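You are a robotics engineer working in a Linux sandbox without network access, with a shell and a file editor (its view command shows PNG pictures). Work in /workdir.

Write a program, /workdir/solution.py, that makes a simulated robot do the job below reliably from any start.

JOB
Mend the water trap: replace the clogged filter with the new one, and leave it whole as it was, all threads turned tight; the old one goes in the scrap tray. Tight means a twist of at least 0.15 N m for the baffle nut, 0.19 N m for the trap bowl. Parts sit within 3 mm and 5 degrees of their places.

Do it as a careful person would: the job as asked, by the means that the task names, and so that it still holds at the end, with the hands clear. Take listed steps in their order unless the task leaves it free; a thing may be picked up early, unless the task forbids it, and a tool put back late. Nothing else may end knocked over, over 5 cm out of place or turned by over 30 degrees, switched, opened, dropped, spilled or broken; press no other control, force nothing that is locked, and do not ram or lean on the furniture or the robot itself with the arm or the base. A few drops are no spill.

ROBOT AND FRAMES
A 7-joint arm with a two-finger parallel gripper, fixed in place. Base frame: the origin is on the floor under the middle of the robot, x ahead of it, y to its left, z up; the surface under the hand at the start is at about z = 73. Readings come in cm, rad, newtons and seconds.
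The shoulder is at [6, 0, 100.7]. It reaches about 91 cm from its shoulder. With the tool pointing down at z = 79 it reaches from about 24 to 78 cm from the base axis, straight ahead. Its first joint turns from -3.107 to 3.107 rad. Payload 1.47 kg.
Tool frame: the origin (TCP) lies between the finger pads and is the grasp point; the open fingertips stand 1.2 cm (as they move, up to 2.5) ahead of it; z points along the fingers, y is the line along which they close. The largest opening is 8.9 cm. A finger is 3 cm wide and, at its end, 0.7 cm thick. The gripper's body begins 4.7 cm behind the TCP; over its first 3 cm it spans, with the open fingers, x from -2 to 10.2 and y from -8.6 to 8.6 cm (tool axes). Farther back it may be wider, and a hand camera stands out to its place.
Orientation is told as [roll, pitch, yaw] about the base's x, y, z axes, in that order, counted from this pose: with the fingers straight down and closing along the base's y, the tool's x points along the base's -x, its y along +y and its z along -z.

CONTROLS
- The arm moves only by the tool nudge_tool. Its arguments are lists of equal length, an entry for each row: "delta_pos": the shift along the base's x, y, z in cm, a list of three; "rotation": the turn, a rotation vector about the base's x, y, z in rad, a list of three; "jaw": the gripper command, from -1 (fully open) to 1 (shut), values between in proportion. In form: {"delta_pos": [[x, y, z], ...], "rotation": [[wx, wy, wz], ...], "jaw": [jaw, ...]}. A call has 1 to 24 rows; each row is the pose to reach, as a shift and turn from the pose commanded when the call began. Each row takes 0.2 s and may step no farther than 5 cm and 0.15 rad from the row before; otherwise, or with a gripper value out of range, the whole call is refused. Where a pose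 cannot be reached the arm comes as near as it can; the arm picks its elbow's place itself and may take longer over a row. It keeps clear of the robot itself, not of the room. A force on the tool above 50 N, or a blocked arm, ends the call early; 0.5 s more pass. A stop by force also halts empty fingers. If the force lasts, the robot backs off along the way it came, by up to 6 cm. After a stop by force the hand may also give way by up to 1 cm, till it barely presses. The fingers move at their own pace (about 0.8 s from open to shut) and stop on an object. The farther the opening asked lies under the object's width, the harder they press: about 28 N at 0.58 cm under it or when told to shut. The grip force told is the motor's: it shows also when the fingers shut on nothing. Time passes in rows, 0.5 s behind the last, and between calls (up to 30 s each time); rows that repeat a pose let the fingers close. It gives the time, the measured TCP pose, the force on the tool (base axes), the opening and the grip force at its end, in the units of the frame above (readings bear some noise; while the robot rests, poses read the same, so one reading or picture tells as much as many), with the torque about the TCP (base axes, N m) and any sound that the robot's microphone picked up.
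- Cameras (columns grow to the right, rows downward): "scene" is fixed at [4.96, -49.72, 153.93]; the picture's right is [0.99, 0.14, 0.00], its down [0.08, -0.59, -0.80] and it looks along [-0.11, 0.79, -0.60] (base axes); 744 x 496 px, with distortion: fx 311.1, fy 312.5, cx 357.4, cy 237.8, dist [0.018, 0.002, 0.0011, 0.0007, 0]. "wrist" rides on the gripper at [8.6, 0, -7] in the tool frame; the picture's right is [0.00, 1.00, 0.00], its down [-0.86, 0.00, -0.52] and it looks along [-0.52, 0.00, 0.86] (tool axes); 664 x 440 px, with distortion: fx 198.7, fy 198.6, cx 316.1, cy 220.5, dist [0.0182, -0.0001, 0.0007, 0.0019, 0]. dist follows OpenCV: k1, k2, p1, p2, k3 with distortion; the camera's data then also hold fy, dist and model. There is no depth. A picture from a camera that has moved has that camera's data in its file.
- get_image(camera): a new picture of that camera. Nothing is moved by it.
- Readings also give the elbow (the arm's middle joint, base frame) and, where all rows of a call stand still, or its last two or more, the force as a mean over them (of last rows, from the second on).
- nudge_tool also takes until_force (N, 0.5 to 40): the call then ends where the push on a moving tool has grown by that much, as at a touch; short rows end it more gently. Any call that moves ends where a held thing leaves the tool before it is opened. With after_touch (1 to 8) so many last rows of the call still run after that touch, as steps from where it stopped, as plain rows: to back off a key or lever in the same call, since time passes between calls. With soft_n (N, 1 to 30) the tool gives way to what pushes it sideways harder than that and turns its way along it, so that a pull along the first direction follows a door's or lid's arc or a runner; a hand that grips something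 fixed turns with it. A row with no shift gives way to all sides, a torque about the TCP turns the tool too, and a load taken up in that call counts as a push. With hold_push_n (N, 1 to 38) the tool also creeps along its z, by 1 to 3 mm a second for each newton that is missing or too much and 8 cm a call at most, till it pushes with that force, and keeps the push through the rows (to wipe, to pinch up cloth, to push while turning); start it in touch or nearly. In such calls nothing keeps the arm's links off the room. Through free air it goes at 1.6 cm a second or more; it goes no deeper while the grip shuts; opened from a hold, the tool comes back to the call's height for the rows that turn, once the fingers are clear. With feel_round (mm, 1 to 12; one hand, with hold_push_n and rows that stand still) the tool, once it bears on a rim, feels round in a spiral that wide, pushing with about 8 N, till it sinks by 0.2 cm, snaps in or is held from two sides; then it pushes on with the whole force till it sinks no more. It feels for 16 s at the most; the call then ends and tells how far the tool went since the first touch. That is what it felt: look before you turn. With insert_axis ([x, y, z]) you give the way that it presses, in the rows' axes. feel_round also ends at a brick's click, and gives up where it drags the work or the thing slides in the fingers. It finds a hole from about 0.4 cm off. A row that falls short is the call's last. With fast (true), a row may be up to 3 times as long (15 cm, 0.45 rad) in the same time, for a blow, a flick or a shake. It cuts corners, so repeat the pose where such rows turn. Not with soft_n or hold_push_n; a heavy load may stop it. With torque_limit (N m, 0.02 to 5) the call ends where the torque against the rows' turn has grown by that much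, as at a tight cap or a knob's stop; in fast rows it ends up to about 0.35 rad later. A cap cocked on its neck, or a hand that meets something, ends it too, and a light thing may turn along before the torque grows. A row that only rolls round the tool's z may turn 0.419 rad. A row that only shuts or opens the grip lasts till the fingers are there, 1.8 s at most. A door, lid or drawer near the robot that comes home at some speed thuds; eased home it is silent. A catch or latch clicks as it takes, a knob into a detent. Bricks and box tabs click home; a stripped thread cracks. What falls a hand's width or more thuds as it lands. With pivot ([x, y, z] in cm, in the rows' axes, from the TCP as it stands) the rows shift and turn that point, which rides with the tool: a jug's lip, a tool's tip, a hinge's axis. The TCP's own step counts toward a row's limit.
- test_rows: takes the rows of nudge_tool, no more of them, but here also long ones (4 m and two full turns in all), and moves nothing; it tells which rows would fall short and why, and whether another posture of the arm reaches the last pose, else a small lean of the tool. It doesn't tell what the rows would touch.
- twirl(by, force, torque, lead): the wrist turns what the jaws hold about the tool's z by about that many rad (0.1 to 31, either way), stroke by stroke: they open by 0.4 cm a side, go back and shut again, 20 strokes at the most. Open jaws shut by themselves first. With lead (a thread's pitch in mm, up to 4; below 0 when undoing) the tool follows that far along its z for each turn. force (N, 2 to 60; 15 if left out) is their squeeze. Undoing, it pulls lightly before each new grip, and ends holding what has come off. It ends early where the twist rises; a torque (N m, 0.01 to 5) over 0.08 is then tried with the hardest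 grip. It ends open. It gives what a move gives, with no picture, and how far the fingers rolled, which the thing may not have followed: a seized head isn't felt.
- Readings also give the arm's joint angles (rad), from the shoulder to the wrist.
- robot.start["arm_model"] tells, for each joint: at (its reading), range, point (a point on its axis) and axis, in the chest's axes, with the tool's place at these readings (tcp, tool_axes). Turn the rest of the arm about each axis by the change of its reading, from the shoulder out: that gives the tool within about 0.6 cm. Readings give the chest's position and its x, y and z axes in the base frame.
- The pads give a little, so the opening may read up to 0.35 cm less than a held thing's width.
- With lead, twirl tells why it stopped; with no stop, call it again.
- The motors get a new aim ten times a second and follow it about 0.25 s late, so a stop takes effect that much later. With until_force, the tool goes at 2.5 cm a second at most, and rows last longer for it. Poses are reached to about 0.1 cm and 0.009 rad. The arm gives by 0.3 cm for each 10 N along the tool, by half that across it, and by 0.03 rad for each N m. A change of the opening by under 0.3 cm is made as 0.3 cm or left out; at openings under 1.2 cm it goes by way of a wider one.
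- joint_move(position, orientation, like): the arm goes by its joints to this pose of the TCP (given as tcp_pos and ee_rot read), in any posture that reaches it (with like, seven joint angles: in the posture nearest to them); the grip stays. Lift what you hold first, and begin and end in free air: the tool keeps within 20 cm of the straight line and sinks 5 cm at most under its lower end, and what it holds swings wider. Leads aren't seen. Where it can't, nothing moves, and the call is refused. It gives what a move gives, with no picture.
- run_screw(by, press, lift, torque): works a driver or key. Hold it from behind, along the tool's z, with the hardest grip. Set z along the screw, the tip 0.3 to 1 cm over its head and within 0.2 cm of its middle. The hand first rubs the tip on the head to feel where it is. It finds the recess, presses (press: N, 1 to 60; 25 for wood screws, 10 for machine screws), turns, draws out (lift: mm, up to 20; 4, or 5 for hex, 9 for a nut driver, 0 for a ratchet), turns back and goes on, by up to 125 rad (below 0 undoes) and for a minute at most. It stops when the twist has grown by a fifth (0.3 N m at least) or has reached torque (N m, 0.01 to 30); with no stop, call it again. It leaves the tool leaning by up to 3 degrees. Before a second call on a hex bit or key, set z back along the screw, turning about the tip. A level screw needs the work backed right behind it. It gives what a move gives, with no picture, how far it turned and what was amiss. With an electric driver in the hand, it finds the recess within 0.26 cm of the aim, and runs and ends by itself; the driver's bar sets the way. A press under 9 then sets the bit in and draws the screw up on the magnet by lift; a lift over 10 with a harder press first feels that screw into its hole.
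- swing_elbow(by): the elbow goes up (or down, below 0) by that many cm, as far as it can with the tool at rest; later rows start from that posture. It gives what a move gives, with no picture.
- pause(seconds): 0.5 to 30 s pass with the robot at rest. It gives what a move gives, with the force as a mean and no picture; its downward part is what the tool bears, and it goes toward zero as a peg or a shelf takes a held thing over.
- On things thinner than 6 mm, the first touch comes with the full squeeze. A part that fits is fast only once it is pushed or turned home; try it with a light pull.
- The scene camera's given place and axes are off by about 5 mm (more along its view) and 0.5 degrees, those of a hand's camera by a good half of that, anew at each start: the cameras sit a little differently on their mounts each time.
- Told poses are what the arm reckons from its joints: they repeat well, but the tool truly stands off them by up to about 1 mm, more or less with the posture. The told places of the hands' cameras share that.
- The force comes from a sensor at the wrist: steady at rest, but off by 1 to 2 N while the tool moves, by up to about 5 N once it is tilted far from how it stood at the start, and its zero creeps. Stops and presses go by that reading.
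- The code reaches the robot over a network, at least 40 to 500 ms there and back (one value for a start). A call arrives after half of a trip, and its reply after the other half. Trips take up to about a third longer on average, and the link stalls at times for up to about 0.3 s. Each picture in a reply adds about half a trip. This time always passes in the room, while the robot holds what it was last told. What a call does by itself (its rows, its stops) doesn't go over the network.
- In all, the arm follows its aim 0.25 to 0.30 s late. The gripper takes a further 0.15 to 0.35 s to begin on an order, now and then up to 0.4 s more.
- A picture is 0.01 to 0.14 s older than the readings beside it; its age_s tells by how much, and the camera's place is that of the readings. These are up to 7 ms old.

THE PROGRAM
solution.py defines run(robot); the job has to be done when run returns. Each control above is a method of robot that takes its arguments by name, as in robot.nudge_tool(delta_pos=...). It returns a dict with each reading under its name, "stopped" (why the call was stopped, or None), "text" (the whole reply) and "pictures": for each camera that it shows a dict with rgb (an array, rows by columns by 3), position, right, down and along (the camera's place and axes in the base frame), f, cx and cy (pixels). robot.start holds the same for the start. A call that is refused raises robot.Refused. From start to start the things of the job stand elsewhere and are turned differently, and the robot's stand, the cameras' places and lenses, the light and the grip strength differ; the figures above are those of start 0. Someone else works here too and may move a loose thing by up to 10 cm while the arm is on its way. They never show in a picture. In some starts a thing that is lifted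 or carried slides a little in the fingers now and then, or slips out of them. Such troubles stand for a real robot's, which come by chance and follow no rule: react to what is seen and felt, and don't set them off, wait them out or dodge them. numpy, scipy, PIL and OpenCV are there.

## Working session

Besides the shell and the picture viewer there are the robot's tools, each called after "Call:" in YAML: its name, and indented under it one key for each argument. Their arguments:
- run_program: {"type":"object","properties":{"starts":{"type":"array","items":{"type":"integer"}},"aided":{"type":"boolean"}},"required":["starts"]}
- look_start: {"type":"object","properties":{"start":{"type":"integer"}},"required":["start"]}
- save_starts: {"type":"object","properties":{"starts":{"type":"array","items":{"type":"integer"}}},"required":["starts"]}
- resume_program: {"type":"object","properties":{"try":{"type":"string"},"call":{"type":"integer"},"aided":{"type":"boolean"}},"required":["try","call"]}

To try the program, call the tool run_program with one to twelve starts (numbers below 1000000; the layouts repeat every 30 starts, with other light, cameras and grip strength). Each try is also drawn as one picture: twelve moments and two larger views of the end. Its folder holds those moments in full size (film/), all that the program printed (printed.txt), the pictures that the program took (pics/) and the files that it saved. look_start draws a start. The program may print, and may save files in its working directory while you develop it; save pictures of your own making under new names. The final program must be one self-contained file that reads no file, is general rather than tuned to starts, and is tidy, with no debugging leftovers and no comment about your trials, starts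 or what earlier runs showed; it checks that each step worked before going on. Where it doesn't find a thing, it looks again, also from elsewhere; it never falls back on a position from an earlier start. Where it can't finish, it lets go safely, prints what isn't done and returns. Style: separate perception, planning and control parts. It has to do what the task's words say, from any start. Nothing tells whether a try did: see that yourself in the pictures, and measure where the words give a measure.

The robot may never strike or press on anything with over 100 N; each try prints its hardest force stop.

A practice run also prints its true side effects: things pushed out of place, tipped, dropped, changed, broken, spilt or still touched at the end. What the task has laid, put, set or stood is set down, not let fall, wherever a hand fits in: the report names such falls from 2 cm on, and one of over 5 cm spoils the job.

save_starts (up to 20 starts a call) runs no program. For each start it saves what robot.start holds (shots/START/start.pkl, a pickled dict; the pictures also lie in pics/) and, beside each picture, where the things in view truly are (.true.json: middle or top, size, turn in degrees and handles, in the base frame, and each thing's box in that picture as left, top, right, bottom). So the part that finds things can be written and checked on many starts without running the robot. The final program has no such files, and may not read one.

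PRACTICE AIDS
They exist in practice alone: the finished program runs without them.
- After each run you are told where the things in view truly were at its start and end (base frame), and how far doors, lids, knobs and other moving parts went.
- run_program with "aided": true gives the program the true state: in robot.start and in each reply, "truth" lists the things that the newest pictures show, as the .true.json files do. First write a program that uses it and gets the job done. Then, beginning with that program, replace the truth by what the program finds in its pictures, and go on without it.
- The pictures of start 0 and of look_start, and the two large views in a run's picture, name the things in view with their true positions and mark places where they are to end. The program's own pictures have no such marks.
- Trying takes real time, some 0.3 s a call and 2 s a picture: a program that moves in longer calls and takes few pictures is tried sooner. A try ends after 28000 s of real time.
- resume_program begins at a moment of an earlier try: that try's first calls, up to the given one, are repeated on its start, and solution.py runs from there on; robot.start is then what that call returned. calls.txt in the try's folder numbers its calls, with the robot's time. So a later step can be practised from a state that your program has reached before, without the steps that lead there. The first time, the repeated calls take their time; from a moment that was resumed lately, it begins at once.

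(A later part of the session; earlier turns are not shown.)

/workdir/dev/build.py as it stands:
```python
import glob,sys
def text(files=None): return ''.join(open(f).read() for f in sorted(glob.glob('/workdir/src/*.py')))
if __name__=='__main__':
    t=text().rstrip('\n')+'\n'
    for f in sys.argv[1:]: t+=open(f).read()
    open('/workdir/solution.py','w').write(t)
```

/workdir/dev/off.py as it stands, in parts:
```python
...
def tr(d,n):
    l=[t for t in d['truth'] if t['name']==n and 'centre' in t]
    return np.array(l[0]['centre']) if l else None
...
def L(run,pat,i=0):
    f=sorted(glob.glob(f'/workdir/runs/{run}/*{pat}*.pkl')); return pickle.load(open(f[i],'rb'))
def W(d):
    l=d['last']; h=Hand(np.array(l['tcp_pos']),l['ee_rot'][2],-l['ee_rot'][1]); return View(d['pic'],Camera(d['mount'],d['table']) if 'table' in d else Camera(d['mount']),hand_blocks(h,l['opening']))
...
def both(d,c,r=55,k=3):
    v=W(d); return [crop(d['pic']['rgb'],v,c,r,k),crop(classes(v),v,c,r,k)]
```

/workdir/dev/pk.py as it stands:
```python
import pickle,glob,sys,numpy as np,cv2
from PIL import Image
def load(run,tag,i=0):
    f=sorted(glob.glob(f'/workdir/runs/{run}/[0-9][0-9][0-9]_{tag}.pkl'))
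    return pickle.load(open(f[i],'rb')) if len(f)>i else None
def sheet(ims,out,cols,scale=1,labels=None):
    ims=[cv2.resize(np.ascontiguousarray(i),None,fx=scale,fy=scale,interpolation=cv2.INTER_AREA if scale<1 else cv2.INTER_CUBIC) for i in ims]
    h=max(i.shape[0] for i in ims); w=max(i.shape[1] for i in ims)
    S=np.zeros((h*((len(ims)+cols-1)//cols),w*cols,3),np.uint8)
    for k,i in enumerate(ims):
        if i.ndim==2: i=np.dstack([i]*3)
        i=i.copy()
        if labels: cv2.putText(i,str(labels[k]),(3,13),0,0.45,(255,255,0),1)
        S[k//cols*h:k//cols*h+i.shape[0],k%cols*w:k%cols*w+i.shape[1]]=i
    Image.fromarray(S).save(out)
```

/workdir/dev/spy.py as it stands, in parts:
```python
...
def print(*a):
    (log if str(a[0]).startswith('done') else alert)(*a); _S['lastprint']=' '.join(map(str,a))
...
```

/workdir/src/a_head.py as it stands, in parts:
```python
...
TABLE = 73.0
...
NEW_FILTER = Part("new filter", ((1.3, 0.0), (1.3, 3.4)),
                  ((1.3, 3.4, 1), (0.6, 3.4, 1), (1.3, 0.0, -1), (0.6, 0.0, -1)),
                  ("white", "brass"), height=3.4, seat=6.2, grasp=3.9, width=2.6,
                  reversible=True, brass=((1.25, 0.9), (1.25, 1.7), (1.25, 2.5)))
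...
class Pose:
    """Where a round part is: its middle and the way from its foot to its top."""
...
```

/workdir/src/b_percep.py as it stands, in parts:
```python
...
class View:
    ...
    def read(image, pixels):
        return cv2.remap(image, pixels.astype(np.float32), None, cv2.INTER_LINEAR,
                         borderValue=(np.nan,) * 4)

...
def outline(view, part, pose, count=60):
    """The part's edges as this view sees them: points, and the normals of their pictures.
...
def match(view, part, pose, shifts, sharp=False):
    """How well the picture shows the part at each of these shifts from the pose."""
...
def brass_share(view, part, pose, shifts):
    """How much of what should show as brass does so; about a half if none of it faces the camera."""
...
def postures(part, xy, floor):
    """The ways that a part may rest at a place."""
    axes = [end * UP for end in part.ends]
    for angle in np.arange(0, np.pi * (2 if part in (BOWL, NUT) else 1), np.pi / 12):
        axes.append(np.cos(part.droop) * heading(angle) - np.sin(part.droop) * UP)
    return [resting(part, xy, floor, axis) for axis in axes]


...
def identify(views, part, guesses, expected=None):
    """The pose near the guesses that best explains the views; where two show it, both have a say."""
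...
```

```bash
cd /workdir; grep -v untwist runs/030_start75/log.txt | awk '$1>413' | cut -c1-200 | grep "=\|##\|>" | head -50; echo; echo ----97; grep -v untwist runs/030_start97/log.txt | awk '$1>400' | cut -c1-220 | grep "=\|##\|>" | head -50
```

```text
 414.1 ## slide clogged filter [  5.73  -0.86 -11.68] tilt 90 tcp [50.49, 20.24, 88.01]
 414.1 ## MOVED scrap tray [45.8, 20.0, 74.1] -> [45.3, 20.0, 74.1] tilt 0 tcp [50.49, 20.24, 88.01] ['scrap.cloggedfilter']
 414.1 ## DROP clogged filter at [50.49, 20.24, 88.01] None
 416.9 ## trouble: the clogged filter slipped out of the fingers
 416.9 > recover.cloggedfilter call 220
 422.9 >> sight_on_trap.cloggedfilter call 223
 426.1    = sight_on_trap Pose(centre=array([64.13, 20.06, 81.25]), axis=array([0., 0., 1.]), score=0.038318868639434095, spin=0.0)
 429.8 >> find.cloggedfilter call 227
 437.2    = find None [56.47 19.72 74.3 ] [0.73 0.68 0.  ] 0.74 err [0.07 0.02 0.1 ]
 437.2 >> sight.newfilter call 231
 437.2    = sight True [54.58 16.43 74.7 ] [0. 0. 1.] 0.86 err [ 0.08 -0.07  0.  ]
 437.2 >> sight.trapbowl call 232
 437.2    = sight True [52.02 22.65 75.4 ] [-0.08  1.    0.  ] 0.65 err [ 0.32 -0.15  0.1 ]
 437.2 > scrap.cloggedfilter call 233
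 437.2 >> scrapped.cloggedfilter call 233
 444.3 >>> find_tray call 235
 444.3    = Board(xy=array([46., 20.]), yaw=np.float64(1.6), score=np.float64(0.9313281768063327)) {'name': 'scrap tray', 'centre': [45.3, 20.0, 74.1], 'size': [10.0, 8.0, 2.2], 'yaw': -86.0, 'tilt': 
 444.3 >>> sight.cloggedfilter call 235
 444.3    = sight True [56.39 19.67 74.3 ] [0.75 0.66 0.  ] 0.57 err [-0.01 -0.03  0.1 ]
 444.3    = scrapped False
 444.3 >> get.cloggedfilter call 236
 444.3 >>> make_room.cloggedfilter call 236
 444.3 >>>> move_away.trapbowl call 237
 444.3 >>>>> pick_up.trapbowl call 237
 448.2 >>>>>> approach call 239
 452.3 >>>>>>> sight.trapbowl call 240
 452.3    = sight True [51.77 22.67 75.4 ] [-0.02  1.    0.  ] 0.7 err [ 0.07 -0.13  0.1 ]
 454.8 >>>>>>> sight.trapbowl call 242
 454.8    = sight True [51.74 22.69 75.4 ] [0. 1. 0.] 0.57 err [ 0.04 -0.11  0.1 ]
 454.8    = approach Hand(xyz=array([51.74, 23.85, 76.46]), yaw=np.float64(-1.5707963267948966), tilt=0.62)
 464.7 ## MOVED scrap tray [45.3, 20.0, 74.1] -> [45.6, 20.2, 74.1] tilt 0 tcp [51.74, 23.86, 76.48] ['pick_up.trapbowl']
 464.7 >>>>> put_aside call 245
 470.4 ## MOVED scrap tray [45.6, 20.1, 78.5] -> [29.2, 8.5, 85.3] tilt 90 tcp [35.82, 7.93, 88.95] ['put_aside']
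 470.4 >>>>>> put_down call 249
 474.2 ## trouble: the trap bowl did not come to rest where it should
 474.2 >>>> recover.trapbowl call 251
 474.2 >>>>> empty_hand call 251
 474.2 >>>>>> put_aside call 251
 476.1 >>>>>>> put_down call 254
 479.9 ## trouble: the trap bowl did not come to rest where it should
 479.9 >>>> recover.trapbowl call 256
 479.9 >>>>> empty_hand call 256
 479.9 >>>>>> put_aside call 256
 481.8 >>>>>>> put_down call 259
 485.6 ## trouble: the trap bowl did not come to rest where it should
 485.6 >>>> recover.trapbowl call 261
 485.6 >>>>> empty_hand call 261
 485.6 >>>>>> put_aside call 261
 487.5 >>>>>>> put_down call 264
 491.3 ## trouble: the trap bowl did not come to rest where it should

----97
 401.3 >>>> lift_off call 206
 407.9 >> find_tray call 209
 407.9    = Board(xy=array([52.5, 23. ]), yaw=np.float64(2.4), score=np.float64(0.8154754376714016)) {'name': 'scrap tray', 'centre': [52.7, 23.1, 74.1], 'size': [10.0, 8.0, 2.2], 'yaw': -43.0, 'tilt': 0, 'foot_top_z': [
 407.9 >> put_down call 210
 420.6 >>> sight.cloggedfilter call 214
 420.6    = sight True [52.35 22.9  75.1 ] [0. 0. 1.] 1.08 err [-0.15 -0.1   0.  ]
 420.6 >> scrapped.cloggedfilter call 215
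 425.9 >>> find_tray call 217
 425.9    = Board(xy=array([52.5, 23. ]), yaw=np.float64(2.4), score=np.float64(0.7562423729862501)) {'name': 'scrap tray', 'centre': [52.7, 23.1, 74.1], 'size': [10.0, 8.0, 2.2], 'yaw': -43.0, 'tilt': 0, 'foot_top_z': [
 425.9 >>> sight.cloggedfilter call 217
 425.9    = sight True [52.4  22.97 75.1 ] [0. 0. 1.] 1.06 err [-0.1  -0.03  0.  ]
 425.9    = scrapped True
 425.9 > refit.newfilter call 218
 425.9 >> get.newfilter call 218
 425.9 >>> make_room.newfilter call 218
 425.9 >>> pick_up.newfilter call 218
 428.5 >>>> approach call 220
 440.6 >>>>> sight.newfilter call 224
 440.6 >>>>>> find.newfilter call 225
 450.9 ## ['find.newfilter'] None ['out of reach, approached as far as the arm can: row 13 (row 13: the arm is stretched; short by 0.2 cm and 0.105 rad)']
 451.8 ## ['find.newfilter'] None ['out of reach, approached as far as the arm can: row 1 (row 1: the arm is stretched; short by 0.2 cm and 0.105 rad)']
 452.9 ## ['find.newfilter'] None ['out of reach, approached as far as the arm can: row 1 (row 1: the arm is stretched; short by 0.2 cm and 0.052 rad)']
 458.0    = find None [82.18 17.04 74.7 ] [0. 0. 1.] 0.87 err [-0.02 -0.16  0.  ]
 458.0    = sight True [82.18 17.04 74.7 ] [0. 0. 1.] 0.87 err [-0.02 -0.16  0.  ]
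 466.4 >>>>> sight.newfilter call 238
 466.4 >>>>>> find.newfilter call 239
 473.4 ## ['find.newfilter'] None ['out of reach, approached as far as the arm can: row 4 (row 4: joint 4 at its end (1 is at the shoulder); short by 0.4 cm and 0.122 rad)']
 474.6 ## ['find.newfilter'] None ['out of reach, approached as far as the arm can: row 2 (row 2: joint 4 at its end (1 is at the shoulder); short by 0.5 cm and 0.122 rad)']
 476.0 ## ['find.newfilter'] None ['out of reach, approached as far as the arm can: row 3 (row 3: joint 4 at its end (1 is at the shoulder); short by 0.7 cm and 0.122 rad)']
 479.3 ## ['find.newfilter'] None ['out of reach, approached as far as the arm can: row 9 (row 9: joint 4 at its end (1 is at the shoulder); short by 0.5 cm and 0.035 rad)']
 480.3 ## ['find.newfilter'] None ['out of reach, approached as far as the arm can: row 1 (row 1: joint 4 at its end (1 is at the shoulder); short by 1.8 cm and 0.0 rad)']
 480.3    = find None [82.11 17.06 74.7 ] [0. 0. 1.] 0.69 err [-0.09 -0.14  0.  ]
 480.3    = sight True [82.11 17.06 74.7 ] [0. 0. 1.] 0.69 err [-0.09 -0.14  0.  ]
 482.6 ## ['approach'] None ['out of reach, approached as far as the arm can: row 3 (row 3: joint 4 at its end (1 is at the shoulder); short by 0.2 cm and 0.052 rad)']
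 483.7 ## ['approach'] None ['out of reach, approached as far as the arm can: row 1 (row 1: joint 4 at its end (1 is at the shoulder); short by 0.9 cm and 0.07 rad)']
 483.7    = approach Hand(xyz=array([81.58, 17.39, 76.74]), yaw=np.float64(-3.7069615598680494), tilt=np.float64(-0.5))
 484.9 ## ['pick_up.newfilter'] None ['out of reach, approached as far as the arm can: row 2 (row 2: joint 4 at its end (1 is at the shoulder); short by 0.4 cm and 0.035 rad)']
 486.1 ## ['pick_up.newfilter'] None ['out of reach, approached as far as the arm can: row 2 (row 2: joint 4 at its end (1 is at the shoulder); short by 0.4 cm and 0.035 rad)']
 487.4 ## ['pick_up.newfilter'] None ['out of reach, approached as far as the arm can: row 2 (row 2: joint 4 at its end (1 is at the shoulder); short by 0.4 cm and 0.017 rad)']
 488.6 ## ['pick_up.newfilter'] None ['out of reach, approached as far as the arm can: row 2 (row 2: joint 4 at its end (1 is at the shoulder); short by 0.5 cm and 0.035 rad)']
 489.9 ## ['pick_up.newfilter'] None ['out of reach, approached as far as the arm can: row 2 (row 2: joint 4 at its end (1 is at the shoulder); short by 0.5 cm and 0.035 rad)']
 491.1 ## ['pick_up.newfilter'] None ['out of reach, approached as far as the arm can: row 2 (row 2: joint 4 at its end (1 is at the shoulder); short by 0.5 cm and 0.035 rad)']
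 492.3 ## ['pick_up.newfilter'] None ['out of reach, approached as far as the arm can: row 2 (row 2: joint 4 at its end (1 is at the shoulder); short by 0.5 cm and 0.035 rad)']
 493.5 ## ['pick_up.newfilter'] None ['out of reach, approached as far as the arm can: row 2 (row 2: joint 4 at its end (1 is at the shoulder); short by 0.5 cm and 0.035 rad)']
 494.7 ## ['pick_up.newfilter'] None ['out of reach, approached as far as the arm can: row 2 (row 2: joint 4 at its end (1 is at the shoulder); short by 0.5 cm and 0.035 rad)']
 495.9 ## ['pick_up.newfilter'] None ['out of reach, approached as far as the arm can: row 2 (row 2: joint 4 at its end (1 is at the shoulder); short by 0.5 cm and 0.035 rad)']
 497.2 ## ['pick_up.newfilter'] None ['out of reach, approached as far as the arm can: row 2 (row 2: joint 4 at its end (1 is at the shoulder); short by 0.5 cm and 0.035 rad)']
 498.4 ## ['pick_up.newfilter'] None ['out of reach, approached as far as the arm can: row 2 (row 2: joint 4 at its end (1 is at the shoulder); short by 0.5 cm and 0.035 rad)']
 499.5 ## ['pick_up.newfilter'] None ['out of reach, approached as far as the arm can: row 2 (row 2: joint 4 at its end (1 is at the shoulder); short by 0.5 cm and 0.035 rad)']
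 500.7 ## ['pick_up.newfilter'] None ['out of reach, approached as far as the arm can: row 2 (row 2: joint 4 at its end (1 is at the shoulder); short by 0.5 cm and 0.035 rad)']
```

```bash
cd /workdir; grep -v untwist runs/030_start97/log.txt | awk '$1>425 && $1<485' | cut -c1-250 | grep -v "##" | head -60; grep -v untwist runs/030_start97/log.txt | awk '$1>500' | grep "trouble\|>\|stopped:" | cut -c1-160 | head -30; grep "= trap" runs/030_start97/log.txt | cut -c1-400; ls runs | grep -E "start(7|37|67|97)$"
```

```text
 425.9      216 nudge 18  [52.33, 22.92, 89.97] [-0.004, 0.059] F [-0.3, 0.5, 0.3] M -0.01 o 4.2 q7 -2.648  
 425.9 >>> find_tray call 217
 425.9    = Board(xy=array([52.5, 23. ]), yaw=np.float64(2.4), score=np.float64(0.7562423729862501)) {'name': 'scrap tray', 'centre': [52.7, 23.1, 74.1], 'size': [10.0, 8.0, 2.2], 'yaw': -43.0, 'tilt': 0, 'foot_top_z': [73.0, 75.2]}
 425.9 >>> sight.cloggedfilter call 217
 425.9    = sight True [52.4  22.97 75.1 ] [0. 0. 1.] 1.06 err [-0.1  -0.03  0.  ]
 425.9    = scrapped True
 425.9 done: put the clogged filter in the scrap tray
 425.9 > refit.newfilter call 218
 425.9 >> get.newfilter call 218
 425.9 >>> make_room.newfilter call 218
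 425.9 >>> pick_up.newfilter call 218
 428.5      219 nudge 2  [52.32, 22.9, 89.93] [-0.004, 0.057] F [-0.3, 0.57, 0.22] M -0.01 o 4.2 q7 -2.646  
 428.5 >>>> approach call 220
 430.6      221 nudge 2  [52.28, 22.91, 91.56] [-0.004, 0.057] F [-0.3, 0.7, 0.7] M -0.01 o 4.2 q7 -2.656  
 436.2      222 nudge 24  [74.38, 18.77, 91.53] [0.379, -2.761] F [-0.7, 0.3, 0.6] M -0.04 o 4.2 q7 -0.206  
 438.9      223 nudge 9  [81.65, 17.37, 91.59] [0.501, 2.574] F [-0.6, 0.4, 0.5] M -0.03 o 4.2 q7 0.895  
 440.6      224 nudge 4  [81.57, 17.42, 83.57] [0.504, 2.58] F [-0.3, 0.4, 0.7] M -0.04 o 4.2 q7 0.934  
 440.6 >>>>> sight.newfilter call 224
 440.6 >>>>>> find.newfilter call 225
 443.9      226 nudge 4  [81.58, 17.4, 91.42] [0.503, 2.58] F [-0.3, 0.6, 0.3] M -0.06 o 4.2 q7 0.894  
 447.4      227 nudge 4  [81.44, 17.45, 99.32] [0.501, 2.578] F [-1.1, 0.4, 0.4] M -0.02 o 4.2 q7 0.745  
 450.9      228 nudge 24  [78.19, 16.4, 99.42] [0.269, -2.297] F [-0.5, 0.5, 0.3] M -0.03 o 4.2 q7 -0.749  ['out of reach, approached as far as the arm can: row 13 (row 13: the arm is stretched; short by 0.2 cm and 0.105 rad)']
 451.8      229 nudge 15  [78.05, 16.38, 99.42] [0.265, -2.274] F [-0.5, 0.8, 0.6] M -0.04 o 4.2 q7 -0.773  ['out of reach, approached as far as the arm can: row 1 (row 1: the arm is stretched; short by 0.2 cm and 0.105 rad)']
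 452.9      230 nudge 15  [77.72, 16.26, 98.94] [0.255, -2.215] F [-0.5, 0.5, 0.1] M -0.03 o 4.2 q7 -0.827  ['out of reach, approached as far as the arm can: row 1 (row 1: the arm is stretched; short by 0.2 cm and 0.052 rad)']
 454.8      232 nudge 2  [77.59, 16.29, 99.48] [0.255, -2.215] F [-0.4, 0.5, 0.2] M -0.03 o 4.2 q7 -0.817  
 456.4      233 nudge 4  [70.43, 14.52, 99.36] [-0.002, -2.18] F [-0.4, 0.5, 0.4] M -0.01 o 4.2 q7 -0.838  
 458.0      234 nudge 4  [70.29, 14.58, 91.44] [0.002, -2.171] F [-0.2, 0.6, 0.3] M -0.01 o 4.2 q7 -0.864  
 458.0    = find None [82.18 17.04 74.7 ] [0. 0. 1.] 0.87 err [-0.02 -0.16  0.  ]
 458.0    = sight True [82.18 17.04 74.7 ] [0. 0. 1.] 0.87 err [-0.02 -0.16  0.  ]
 460.4      236 nudge 3  [70.33, 14.57, 97.38] [0.002, -2.171] F [-0.5, 0.8, 0.9] M -0.01 o 4.2 q7 -0.845  
 464.1      237 nudge 15  [81.62, 17.38, 97.35] [0.499, 2.569] F [-0.6, 0.3, 0.4] M -0.03 o 4.2 q7 0.812  
 466.4      238 nudge 7  [81.63, 17.4, 80.53] [0.502, 2.576] F [-0.7, 0.2, 0.7] M -0.01 o 4.2 q7 0.848  
 466.4 >>>>> sight.newfilter call 238
 466.4 >>>>>> find.newfilter call 239
 469.9      240 nudge 5  [81.67, 17.35, 91.5] [0.502, 2.576] F [-0.7, 0.5, 0.2] M -0.04 o 4.2 q7 0.815  
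 471.8      241 nudge 4  [81.46, 17.26, 99.28] [0.501, 2.574] F [-0.5, 0.8, 0.4] M -0.06 o 4.2 q7 0.834  
 473.4      242 nudge 24  [80.93, 17.24, 99.39] [0.44, 2.925] F [-0.8, 0.5, 0.1] M -0.05 o 4.2 q7 0.483  ['out of reach, approached as far as the arm can: row 4 (row 4: joint 4 at its end (1 is at the shoulder); short by 0.4 cm and 0.122 rad)']
 474.6      243 nudge 24  [80.87, 17.2, 99.47] [0.419, 3.047] F [-0.7, 0.6, 0.4] M -0.06 o 4.2 q7 0.349  ['out of reach, approached as far as the arm can: row 2 (row 2: joint 4 at its end (1 is at the shoulder); short by 0.5 cm and 0.122 rad)']
 476.0      244 nudge 23  [80.53, 17.16, 98.84] [0.37, -3.009] F [-0.8, 0.4, 0.4] M -0.04 o 4.2 q7 0.098  ['out of reach, approached as far as the arm can: row 3 (row 3: joint 4 at its end (1 is at the shoulder); short by 0.7 cm and 0.122 rad)']
 479.3      246 nudge 9  [70.87, 14.55, 99.05] [0.007, -2.199] F [-0.3, 0.7, 0.7] M -0.02 o 4.2 q7 -0.728  ['out of reach, approached as far as the arm can: row 9 (row 9: joint 4 at its end (1 is at the shoulder); short by 0.5 cm and 0.035 rad)']
 480.3      247 nudge 4  [70.98, 14.59, 98.34] [0.005, -2.201] F [-0.5, 0.8, 0.7] M -0.02 o 4.2 q7 -0.724  ['out of reach, approached as far as the arm can: row 1 (row 1: joint 4 at its end (1 is at the shoulder); short by 1.8 cm and 0.0 rad)']
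 480.3    = find None [82.11 17.06 74.7 ] [0. 0. 1.] 0.69 err [-0.09 -0.14  0.  ]
 480.3    = sight True [82.11 17.06 74.7 ] [0. 0. 1.] 0.69 err [-0.09 -0.14  0.  ]
 482.6      249 nudge 15  [73.08, 15.23, 98.1] [0.084, -2.468] F [-0.6, 1.0, 0.4] M -0.03 o 4.2 q7 -0.459  ['out of reach, approached as far as the arm can: row 3 (row 3: joint 4 at its end (1 is at the shoulder); short by 0.2 cm and 0.052 rad)']
 483.7      250 nudge 12  [73.7, 15.29, 97.39] [0.092, -2.524] F [-0.6, 0.5, 0.0] M -0.03 o 4.2 q7 -0.407  ['out of reach, approached as far as the arm can: row 1 (row 1: joint 4 at its end (1 is at the shoulder); short by 0.9 cm and 0.07 rad)']
 483.7    = approach Hand(xyz=array([81.58, 17.39, 76.74]), yaw=np.float64(-3.7069615598680494), tilt=np.float64(-0.5))
 484.9      251 nudge 24 {'until_force': 6} [73.96, 15.36, 96.83] [0.101, -2.55] F [-0.5, 0.6, 0.2] M -0.03 o 4.2 q7 -0.379  ['out of reach, approached as far as the arm can: row 2 (row 2: joint 4 at its end (1 is at the shoulder); short by 0.4 cm an
 513.4 ## trouble: the hand cannot get there
 513.4 > recover.newfilter call 275
 518.8 >> sight_on_trap.newfilter call 278
 530.2 >> find.newfilter call 284
 538.0 > refit.newfilter call 288
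 538.0 >> get.newfilter call 288
 538.0 >>> make_room.newfilter call 288
 538.0 >>> pick_up.newfilter call 288
 540.0 >>>> approach call 290
 547.8 >>>>> sight.newfilter call 293
 550.0 >>>>> sight.newfilter call 295
 550.0 >>>>>> find.newfilter call 296
 577.2 >>> put_aside call 310
 606.5 >>>> put_down call 334
 639.5 ## trouble: the arm does not get on
 639.5 > recover.newfilter call 361
 639.5 >> empty_hand call 361
 639.5 >>> put_aside call 361
 639.5 ## trouble: there is no free place on the table
 639.5 > recover.newfilter call 511
 639.5 >> empty_hand call 511
 639.5 >>> put_aside call 511
 639.5 ## trouble: there is no free place on the table
 639.5 > recover.newfilter call 661
 639.5 >> empty_hand call 661
 639.5 >>> put_aside call 661
 639.5 ## trouble: there is no free place on the table
 639.5 ## stopped: giving up on the new filter. Not done: fit the new filter; fit the baffle nut; fit the trap bowl; fit the bowl guard; check the scrap tray
 639.5 > stand_clear call 811
 639.5 >> empty_hand call 811
  36.9    = trap [68.94 19.99] mount [ 0.37  0.02 -0.36  0.01 -0.   -0.  ] Board(xy=array([52.5, 23. ]), yaw=np.float64(2.4), score=np.float64(0.8237810688441857)) Board(xy=array([ 71.5, -13.5]), yaw=np.float64(0.12000000000000077), score=np.float64(1.8314048479847944)) {'new filter': ([82.2, 17.2, 74.7], -49.0), 'baffle nut': ([69.0, 20.0, 83.3], -90.0), 'trap bowl': ([69.0, 20.0, 82.8], -90.0), 
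014_start37
018_start37
019_start37
020_start67
021_start97
026_start97
030_start97
```

View /workdir/runs/030_start97/film.png

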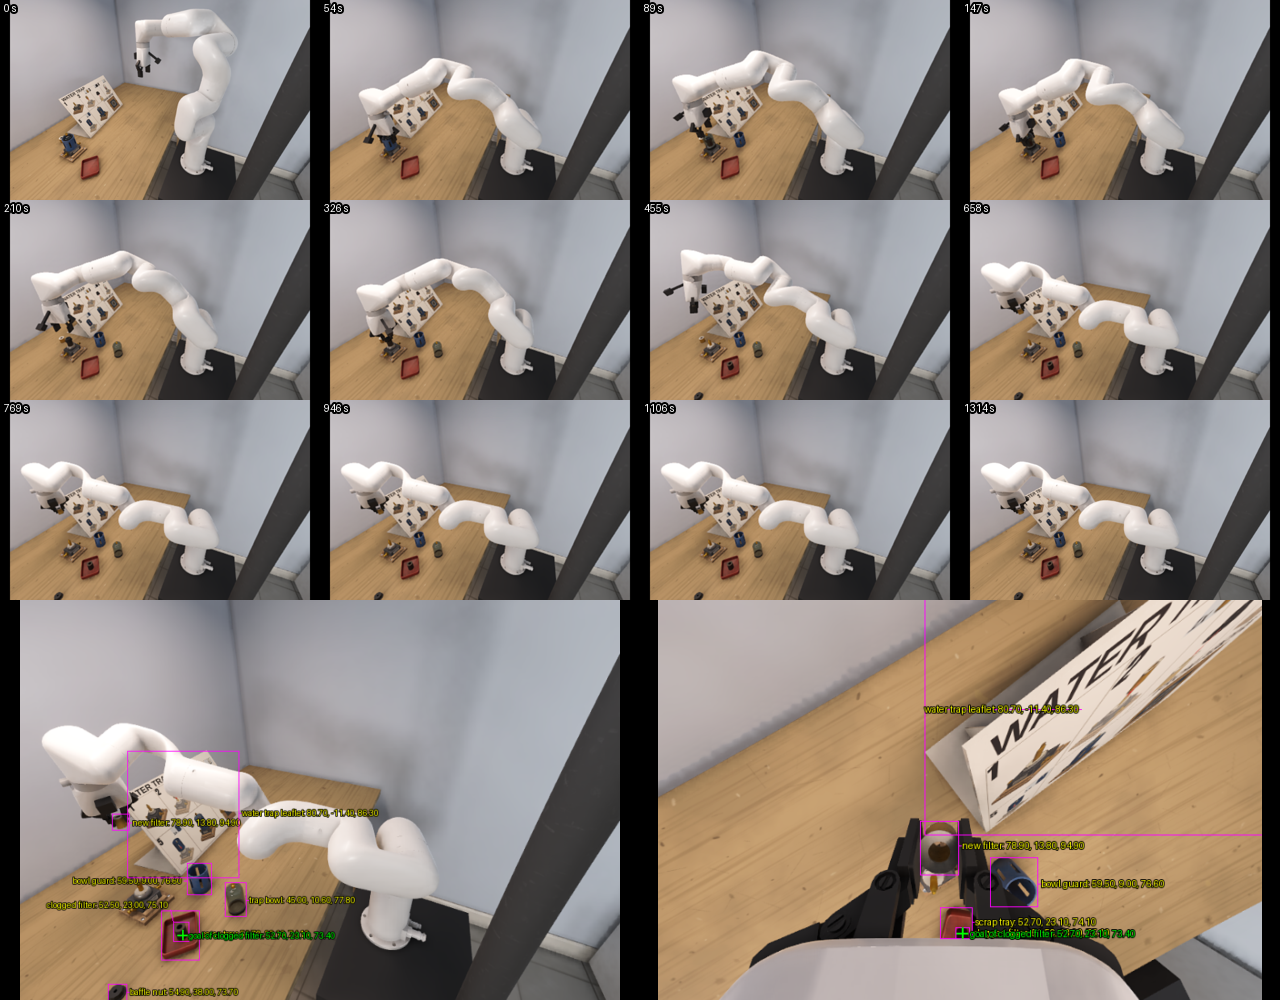

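```bash
cd /workdir; for r in 020_start67 021_start97 026_start97; do echo $r; awk '/> refit.newfilter/{f=1} /lower_onto_trap.newfilter/{f=0} f' runs/$r/log.txt | cut -c1-170 | head -42 | grep -v "nudge 2 "; done; ls runs/030_start97/*.pkl | grep -n newfilter | head -20
```

```text
020_start67
 402.7 > refit.newfilter call 230
 402.7 >> get.newfilter call 230
 402.7 >>> pick_up.newfilter call 230
 404.7      232 would fall short: row 7, 8, 9, 10 (row 7: the arm is stretched; short by 3.1 cm and 3.822 rad; another posture of the arm reaches the last pose)
 404.7      233 would fall short: row 8 (row 8: the arm is stretched; short by 3.1 cm and 4.067 rad; another posture of the arm reaches the last pose)
 404.7      234 would fall short: row 8 (row 8: the arm is stretched; short by 3.3 cm and 4.276 rad; another posture of the arm reaches the last pose)
 404.7      235 would fall short: row 7, 8 (row 7: the arm is stretched; short by 4.8 cm and 5.411 rad; another posture of the arm reaches the last pose)
 404.7      236 would fall short: row 7 (row 7: the arm is stretched; short by 4.6 cm and 5.044 rad; another posture of the arm reaches the last pose)
 404.7      237 would fall short: row 7 (row 7: the arm is stretched; short by 4.2 cm and 4.625 rad; another posture of the arm reaches the last pose)
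 404.7      238 would fall short: row 7 (row 7: the arm is stretched; short by 4.0 cm and 4.416 rad; another posture of the arm reaches the last pose)
 404.7      239 would fall short: row 7 (row 7: the arm is stretched; short by 4.4 cm and 4.869 rad; another posture of the arm reaches the last pose)
 404.7      240 would fall short: row 7 (row 7: the arm is stretched; short by 4.4 cm and 4.869 rad; another posture of the arm reaches the last pose)
 404.7      241 would fall short: row 7 (row 7: the arm is stretched; short by 3.0 cm and 3.718 rad; another posture of the arm reaches the last pose)
 404.7 ## trouble: there is no room for the hand
 404.7 > recover.newfilter call 241
 411.8      243 pause 0 {'seconds': 2.0} [52.48, 23.58, 89.99] [0.002, 0.065] F [-0.18, 1.03, -0.28] M 0.0 o 4.16 q7 -2.592  
 412.8 >> sight_on_trap.newfilter call 244
 416.1      245 nudge 13  [69.09, 20.19, 91.34] [0.003, -1.266] F [-0.5, 1.5, 0.0] M 0.01 o 4.16 q7 -1.464  
 416.1    = sight_on_trap Pose(centre=array([69.03, 20.17, 80.38]), axis=array([0., 0., 1.]), score=0.22538062142560408, spin=0.0)
 419.7      247 nudge 13  [52.39, 23.61, 95.03] [-0.002, 0.075] F [-0.3, 1.0, -0.4] M 0.0 o 4.16 q7 -2.641  
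 419.7 >> find.newfilter call 248
 423.7      249 nudge 10  [69.79, 5.97, 91.38] [-0.004, -0.807] F [-0.1, 1.2, -0.2] M 0.0 o 4.16 q7 -2.121  
 427.4      251 nudge 14  [69.62, 6.05, 91.42] [0.002, -2.304] F [-0.2, 1.3, -0.4] M 0.01 o 4.16 q7 -0.71  
 431.6      253 nudge 11  [72.21, -14.69, 91.41] [0.002, -1.122] F [-0.2, 1.2, -0.3] M 0.0 o 4.16 q7 -2.161  
 435.4      255 nudge 14  [71.2, -14.53, 91.41] [0.003, -2.618] F [0.0, 1.3, -0.1] M 0.0 o 4.16 q7 -0.749  
 441.2      257 nudge 24  [49.03, 20.22, 101.97] [-0.004, 0.037] F [0.3, 1.2, -0.4] M 0.0 o 4.16 q7 -2.747  
 445.2      259 nudge 11  [74.0, 15.04, 91.44] [0.0, -0.679] F [0.2, 1.5, 0.1] M 0.0 o 4.16 q7 -2.171  
 449.0      261 nudge 14  [70.1, 14.29, 91.4] [0.0, -2.182] F [0.4, 1.5, -0.1] M 0.0 o 4.16 q7 -0.723  
 449.0    = find None [82.24 17.26 74.7 ] [0. 0. 1.] 1.05 err [0.04 0.06 0.  ]
 449.0 > refit.newfilter call 262
 449.0 >> get.newfilter call 262
 449.0 >>> pick_up.newfilter call 262
 455.7      266 nudge 15  [81.68, 17.59, 92.35] [0.501, 2.583] F [0.2, 1.4, -0.4] M -0.09 o 4.16 q7 0.913  
 457.1      267 nudge 4  [81.72, 17.64, 83.54] [0.501, 2.576] F [0.4, 1.2, -0.6] M -0.09 o 4.16 q7 0.976  
 457.1 >>>> sight.newfilter call 267
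 457.1    = sight True [82.2  17.33 74.7 ] [0. 0. 1.] 0.94 err [0.   0.13 0.  ]
021_start97
 426.2 > refit.newfilter call 222
 426.2 >> get.newfilter call 222
 426.2 >>> pick_up.newfilter call 222
 436.3      226 nudge 24  [74.42, 18.83, 91.17] [0.374, -2.768] F [-0.5, 0.6, 0.5] M -0.05 o 4.17 q7 -0.201  
 439.0      227 nudge 9  [81.68, 17.49, 91.12] [0.504, 2.583] F [-0.4, 0.7, 0.4] M -0.05 o 4.17 q7 0.894  
 440.7      228 nudge 4  [81.78, 17.41, 83.54] [0.496, 2.576] F [-0.2, 0.0, 0.5] M -0.02 o 4.17 q7 0.934  
 440.7 ## MOVED new filter [82.2, 17.2, 74.7] -> [87.2, 20.8, 74.7] tilt 0 tcp [81.78, 17.41, 83.54] ['pick_up.newfilter']
 440.7 >>>> sight.newfilter call 228
 440.7 ## MOVED new filter [87.2, 20.8, 74.7] -> [88.7, 21.8, 74.7] tilt 0 tcp [81.78, 17.41, 83.54] ['sight.newfilter']
 440.7 >>>>> find.newfilter call 229
 443.9      230 nudge 4  [81.79, 17.37, 91.41] [0.497, 2.574] F [-0.2, 0.3, 0.2] M -0.04 o 4.17 q7 0.895  
 445.7      231 nudge 4  [81.61, 17.37, 98.56] [0.499, 2.576] F [-0.3, 0.1, 0.6] M -0.02 o 4.17 q7 0.86  
 449.4      232 nudge 24  [77.36, 17.51, 98.58] [0.249, -2.175] F [-0.4, 0.2, 0.5] M -0.01 o 4.17 q7 -0.766  ['out of reach, approached as far as the arm can: row 14 (row
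 449.4 ## ['find.newfilter'] None ['out of reach, approached as far as the arm can: row 14 (row 14: the arm is stretched; short by 0.2 cm and 0.122 rad)']
 450.4      233 nudge 14  [77.15, 17.5, 98.54] [0.246, -2.148] F [-0.6, 0.4, 0.5] M -0.03 o 4.17 q7 -0.792  ['out of reach, approached as far as the arm can: row 1 (row 1
 450.4 ## ['find.newfilter'] None ['out of reach, approached as far as the arm can: row 1 (row 1: the arm is stretched; short by 0.1 cm and 0.087 rad)']
 451.6      234 nudge 14  [76.5, 17.43, 97.81] [0.223, -2.023] F [-0.6, 0.6, 0.8] M -0.02 o 4.17 q7 -0.908  ['out of reach, approached as far as the arm can: row 2 (row 2
 451.6 ## ['find.newfilter'] None ['out of reach, approached as far as the arm can: row 2 (row 2: the arm is stretched; short by 0.4 cm and 0.105 rad)']
 453.9      236 nudge 4  [71.15, 17.27, 91.37] [0.0, -2.138] F [-0.3, -0.3, 0.6] M -0.01 o 4.17 q7 -0.705  
 453.9    = find None [88.6  21.62 74.7 ] [0. 0. 1.] 1.05 err [-0.1  -0.18  0.  ]
 453.9    = sight False [88.6  21.62 74.7 ] [0. 0. 1.] 1.05 err [-0.1  -0.18  0.  ]
 456.8      239 nudge 4  [71.15, 17.31, 98.17] [0.0, -2.138] F [-0.6, 0.4, 0.5] M -0.01 o 4.17 q7 -0.712  
 460.1      240 nudge 12  [87.61, 21.38, 98.25] [0.951, -2.894] F [-0.6, 0.2, 0.9] M -0.06 o 4.17 q7 -0.101  
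 462.1      241 nudge 6  [87.6, 21.41, 83.38] [0.953, -2.88] F [-0.5, 0.2, 0.6] M -0.05 o 4.17 q7 -0.124  
 462.1 >>>> sight.newfilter call 241
 462.1    = sight True [88.44 21.72 74.7 ] [0. 0. 1.] 0.9 err [-0.26 -0.08  0.  ]
 464.3      243 nudge 3  [87.39, 21.35, 80.41] [0.953, -2.88] F [-0.8, 0.1, 0.7] M -0.05 o 4.17 q7 -0.126  
 464.3 >>>> sight.newfilter call 243
 464.3    = sight True [88.48 21.74 74.7 ] [0. 0. 1.] 0.79 err [-0.22 -0.06  0.  ]
 467.5      245 nudge 9 {'until_force': 6} [87.42, 21.54, 76.28] [0.946, -2.885] F [-0.5, 0.3, 0.6] M -0.05 o 4.17 q7 -0.113  
 473.4 >>> put_aside call 249
 473.4   in hand new filter [ 0.59 -0.03 -1.99] 0
 477.9      251 nudge 10  [87.44, 21.47, 100.81] [0.946, -2.885] F [-1.0, 0.5, -0.3] M -0.1 o 2.52 q7 -0.066  
 481.9      252 nudge 16  [50.45, -4.03, 100.7] [0.946, -1.644] F [-1.0, 1.3, 0.0] M -0.1 o 2.52 q7 -1.665  
 483.9      253 nudge 6  [50.46, -4.05, 86.27] [0.951, -1.635] F [-0.6, 1.0, 0.0] M -0.05 o 2.52 q7 -1.82  
 483.9 >>>> put_down call 254
026_start97
 433.4 > refit.newfilter call 224
 433.4 >> get.newfilter call 224
 433.4 >>> make_room.newfilter call 224
 433.4 >>> pick_up.newfilter call 224
 435.9 >>>> approach call 226
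 443.7      228 nudge 24  [74.48, 18.77, 91.19] [0.368, -2.767] F [-0.4, 0.7, 0.5] M -0.05 o 4.17 q7 -0.211  
 446.3      229 nudge 9  [81.65, 17.44, 91.13] [0.503, 2.578] F [-0.3, -0.3, 0.6] M 0.0 o 4.17 q7 0.883  
 447.9      230 nudge 4  [81.72, 17.49, 83.62] [0.499, 2.579] F [-0.8, 0.3, 0.6] M -0.01 o 4.17 q7 0.913  
 447.9 >>>>> sight.newfilter call 230
 447.9    = sight True [81.99 17.18 74.7 ] [0. 0. 1.] 0.46 err [-0.21 -0.02  0.  ]
 450.1      232 nudge 3  [81.47, 17.43, 80.5] [0.501, 2.571] F [-0.6, 0.2, 0.4] M -0.01 o 4.17 q7 0.939  
 450.1 >>>>> sight.newfilter call 232
 450.1    = sight True [82.08 17.19 74.7 ] [0. 0. 1.] 0.57 err [-0.12 -0.01  0.  ]
 450.1    = approach Hand(xyz=array([81.56, 17.53, 76.74]), yaw=np.float64(-3.7068085858917375), tilt=np.float64(-0.5))
 453.2      234 nudge 8 {'until_force': 6} [81.57, 17.53, 76.81] [0.503, 2.578] F [-0.7, 0.3, 0.1] M -0.02 o 4.17 q7 0.963  
 456.2 >>> put_aside call 236
 456.2      237 would fall short: row 1 (row 1: the arm is stretched; short by 1.1 cm and 0.0 rad; another posture of the arm reaches the last pose)
 456.2   in hand new filter [ 0.27  0.   -2.16] 1
 456.2      238 would fall short: row 1 (row 1: the arm is stretched; short by 1.1 cm and 0.0 rad; another posture of the arm reaches the last pose)
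 456.2      239 would fall short: row 1 (row 1: the arm is stretched; short by 1.1 cm and 0.0 rad; another posture of the arm reaches the last pose)
 456.2      240 would fall short: row 1 (row 1: the arm is stretched; short by 1.1 cm and 0.0 rad; another posture of the arm reaches the last pose)
 456.2      241 would fall short: row 1 (row 1: the arm is stretched; short by 1.1 cm and 0.0 rad; another posture of the arm reaches the last pose)
 456.2      242 would fall short: row 1 (row 1: the arm is stretched; short by 1.1 cm and 0.0 rad; another posture of the arm reaches the last pose)
 469.2      244 nudge 9  [81.34, 17.41, 99.5] [0.501, 2.575] F [-0.5, 0.8, -0.5] M -0.05 o 2.49 q7 0.838  
 473.2      245 nudge 15  [50.85, -3.45, 99.54] [0.497, -2.107] F [-0.6, 0.6, 0.2] M -0.06 o 2.49 q7 -1.496  
 475.2      246 nudge 6  [50.63, -3.55, 86.69] [0.496, -2.107] F [-0.2, 0.5, 0.0] M -0.02 o 2.49 q7 -1.869  
 475.2 >>>> put_down call 247
 477.2      248 nudge 3  [50.72, -3.56, 80.7] [0.501, -2.11] F [-0.8, 0.7, 0.0] M -0.07 o 2.49 q7 -2.107  
 481.1      249 nudge 18 {'until_force': 3} [50.76, -3.5, 76.76] [0.501, -2.11] F [-1.1, 0.5, 1.3] M -0.06 o 2.49 q7 -2.255 in row 16: the force on the tool changed by as
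 484.3      251 nudge 4  [50.68, -3.57, 83.14] [0.497, -2.107] F [-0.8, 0.6, 0.3] M -0.08 o 4.2 q7 -2.019  
 484.3 >>>>> sight.newfilter call 251
 484.3    = sight True [50.93 -3.   74.7 ] [0. 0. 1.] 0.59 err [-0.17 -0.2   0.  ]
 484.3 >>> make_room.newfilter call 252
 484.3 >>> pick_up.newfilter call 252
 486.4 >>>> approach call 254
 489.4      255 nudge 7  [50.92, -2.96, 83.17] [0.005, -1.642] F [-0.4, 0.8, 0.4] M -0.02 o 4.2 q7 -1.7  
6:runs/030_start97/006_survey-find.newfilter.pkl
7:runs/030_start97/007_survey-find.newfilter.pkl
24:runs/030_start97/024_approach-sight.newfilter.pkl
25:runs/030_start97/025_sight.newfilter-find.newfilter.pkl
26:runs/030_start97/026_sight.newfilter-find.newfilter.pkl
27:runs/030_start97/027_approach-sight.newfilter.pkl
28:runs/030_start97/028_sight.newfilter-find.newfilter.pkl
29:runs/030_start97/029_sight.newfilter-find.newfilter.pkl
30:runs/030_start97/030_recover.newfilter-sight_on_trap.newfilter.pkl
31:runs/030_start97/031_recover.newfilter.pkl
32:runs/030_start97/032_recover.newfilter-find.newfilter.pkl
33:runs/030_start97/033_recover.newfilter-find.newfilter.pkl
34:runs/030_start97/034_approach-sight.newfilter.pkl
35:runs/030_start97/035_approach-sight.newfilter.pkl
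36:runs/030_start97/036_sight.newfilter-find.newfilter.pkl
37:runs/030_start97/037_sight.newfilter-find.newfilter.pkl
38:runs/030_start97/038_get.newfilter-put_aside.pkl
```

```bash
cd /workdir; cat > /tmp/v.py <<'EOF'
exec(open('/workdir/dev/off.py').read())
rows=[]
for n in ('024','027','034','035'):
    d=L('030_start97',n+'_'); v=W(d); c=tr(d,'new filter')
    p=identify([v],NEW_FILTER,postures(NEW_FILTER,c[:2],TABLE),Pose(c))
    pts,nrm,cnt=outline(v,NEW_FILTER,p)
    print(n,p,match(v,NEW_FILTER,p,np.zeros((1,3)),sharp=True),brass_share(v,NEW_FILTER,p,np.zeros((1,3))),d['table'])
    rows.append(np.vstack(both(d,c,r=55,k=3)))
cv2.imwrite('/workdir/dev/v.png',np.hstack(rows)[...,::-1])
EOF
python3 /tmp/v.py
```

```text
024 Pose(centre=array([82.02, 17.17, 74.7 ]), axis=array([0., 0., 1.]), score=np.float64(0.3620965965337576), spin=0.0) [1.19] [0.3] [ 5.02  0.2  -0.34]
027 Pose(centre=array([82.06, 17.17, 74.7 ]), axis=array([0., 0., 1.]), score=np.float64(0.32595841912547907), spin=0.0) [1.16] [0.45] [ 5.02  0.2  -0.35]
034 Pose(centre=array([82.  , 17.18, 74.7 ]), axis=array([0., 0., 1.]), score=np.float64(0.4623156435604386), spin=0.0) [1.19] [0.31] [ 4.91  0.2  -0.35]
035 Pose(centre=array([82.07, 17.17, 74.7 ]), axis=array([0., 0., 1.]), score=np.float64(0.42386225976434816), spin=0.0) [1.2] [0.44] [ 4.91  0.2  -0.35]
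```

View /workdir/dev/v.png

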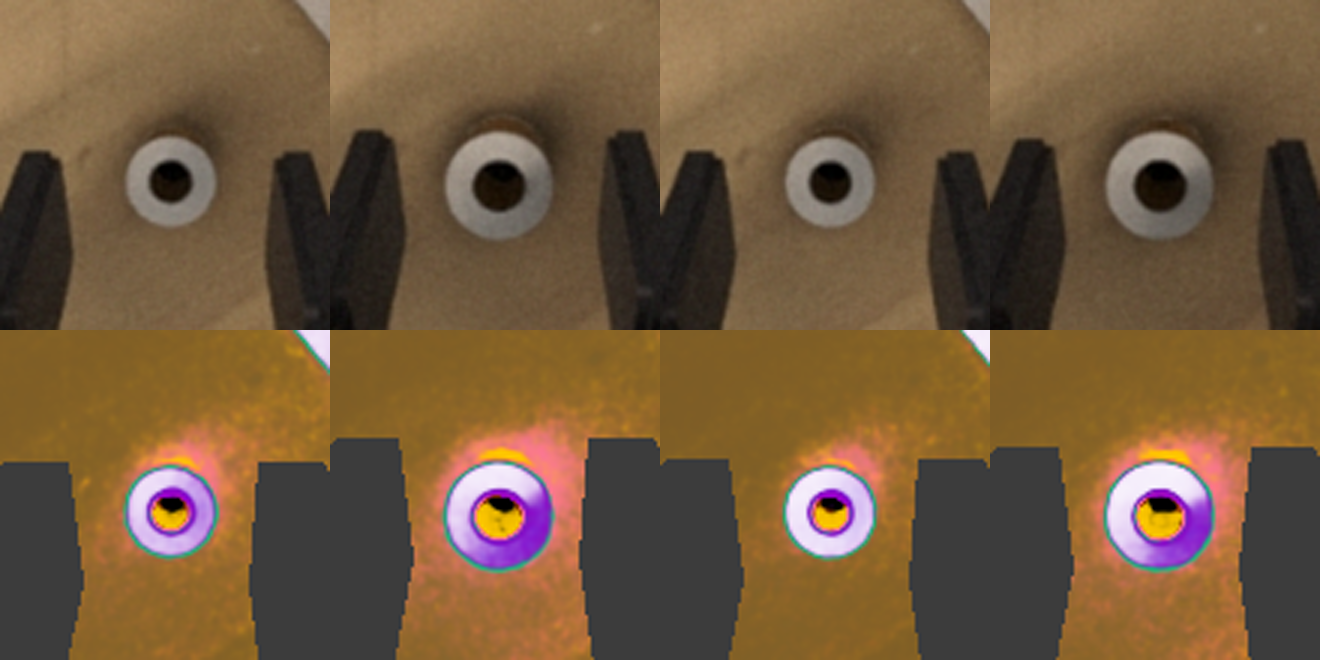

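```bash
cd /workdir; for r in runs/02[1-6]* runs/030*; do n=$(grep -c "## .*out of reach" $r/log.txt 2>/dev/null); [ "${n:-0}" -gt 0 ] && { echo $r $n; grep "## .*out of reach" $r/log.txt | sed 's/out of reach, approached as far as the arm can//' | cut -c1-170 | awk '!s[$3]++' | head -3; }; done; python3 - <<'EOF'
import pickle,glob
d=pickle.load(open(sorted(glob.glob('/workdir/shots/*/start.pkl'))[0],'rb'))
print(d['arm_model']['range'])
for f in sorted(glob.glob('/workdir/runs/030_start97/0[23]*.pkl'))[4:]:
    d=pickle.load(open(f,'rb')); print(f[-45:],d['last']['tcp_pos'],d['last']['joint angles'])
EOF
```

```text
runs/021_start97 3
 449.4 ## ['find.newfilter'] None [': row 14 (row 14: the arm is stretched; short by 0.2 cm and 0.122 rad)']
runs/022_start120 6
  10.4 ## ['measure_trap'] None [': row 8 (row 8: the arm is stretched; short by 1.4 cm and 0.035 rad)']
runs/023_start73 8
  10.4 ## ['measure_trap'] None [': row 12 (row 12: the arm is stretched; short by 1.4 cm and 0.035 rad)']
runs/024_start73 8
  11.1 ## ['measure_trap'] None [': row 12 (row 12: the arm is stretched; short by 1.6 cm and 0.035 rad)']
runs/025_start73 8
  10.5 ## ['measure_trap'] None [': row 12 (row 12: the arm is stretched; short by 1.7 cm and 0.035 rad)']
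runs/026_start71 22
 426.4 ## ['sight_on_trap.cloggedfilter'] None [': row 18 (row 18: joint 7 at its end (1 is at the shoulder); short by 0.4 cm and 0.087 rad)']
 429.2 ## ['recover.cloggedfilter'] None [': row 1 (row 1: joint 6, 7 at its end (1 is at the shoulder); short by 0.4 cm and 0.105 rad)']
 431.9 ## ['find.cloggedfilter'] None [': row 1 (row 1: joint 6, 7 at its end (1 is at the shoulder); short by 0.5 cm and 0.122 rad)']
runs/030_start97 68
 450.9 ## ['find.newfilter'] None [': row 13 (row 13: the arm is stretched; short by 0.2 cm and 0.105 rad)']
 482.6 ## ['approach'] None [': row 3 (row 3: joint 4 at its end (1 is at the shoulder); short by 0.2 cm and 0.052 rad)']
 484.9 ## ['pick_up.newfilter'] None [': row 2 (row 2: joint 4 at its end (1 is at the shoulder); short by 0.4 cm and 0.035 rad)']
[[-3.05433, 3.05433], [-2.02458, 2.05949], [-3.05433, 3.05433], [-0.05236, 3.15905], [-3.05433, 3.05433], [-1.65806, 3.10669], [-3.05433, 3.05433]]
/030_start97/024_approach-sight.newfilter.pkl [81.57, 17.42, 83.57] [0.55, 1.103, -0.478, 0.951, 0.03, 0.822, 0.934]
tart97/025_sight.newfilter-find.newfilter.pkl [77.72, 16.26, 98.94] [0.251, 1.04, -0.342, 0.468, 0.48, 1.48, -0.827]
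tart97/026_sight.newfilter-find.newfilter.pkl [70.29, 14.58, 91.44] [0.428, 0.745, -0.335, 1.155, 0.237, 1.274, -0.864]
/030_start97/027_approach-sight.newfilter.pkl [81.63, 17.4, 80.53] [0.635, 1.218, -0.686, 0.927, 0.293, 0.813, 0.848]
tart97/028_sight.newfilter-find.newfilter.pkl [80.53, 17.16, 98.84] [0.213, 1.339, -0.379, -0.052, 0.344, 1.484, 0.098]
tart97/029_sight.newfilter-find.newfilter.pkl [70.98, 14.59, 98.34] [0.187, 1.278, -0.387, -0.063, 0.408, 1.925, -0.724]
recover.newfilter-sight_on_trap.newfilter.pkl [68.86, 19.95, 91.35] [0.354, 0.726, -0.075, 1.157, 0.054, 1.258, -1.595]
ir/runs/030_start97/031_recover.newfilter.pkl [72.71, 15.22, 95.01] [0.178, 0.881, 0.112, 0.789, -0.093, 1.473, -2.714]
rt97/032_recover.newfilter-find.newfilter.pkl [73.41, 15.22, 91.38] [0.202, 0.916, 0.044, 0.829, -0.033, 1.398, -2.227]
rt97/033_recover.newfilter-find.newfilter.pkl [70.5, 14.54, 91.41] [0.368, 0.749, -0.243, 1.134, 0.171, 1.278, -0.817]
/030_start97/034_approach-sight.newfilter.pkl [81.61, 17.33, 83.57] [0.607, 1.152, -0.625, 0.922, 0.206, 0.857, 0.867]
/030_start97/035_approach-sight.newfilter.pkl [81.45, 17.51, 80.55] [0.616, 1.182, -0.614, 0.962, 0.209, 0.784, 0.876]
tart97/036_sight.newfilter-find.newfilter.pkl [77.45, 16.39, 99.01] [0.152, 1.072, 0.073, 0.389, 0.11, 1.504, -0.82]
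tart97/037_sight.newfilter-find.newfilter.pkl [70.32, 14.63, 91.42] [0.155, 0.737, 0.112, 1.14, -0.077, 1.276, -0.705]
s/030_start97/038_get.newfilter-put_aside.pkl [79.82, 16.15, 99.91] [0.36, 1.351, 0.29, -0.075, -0.675, 1.532, 0.836]
```

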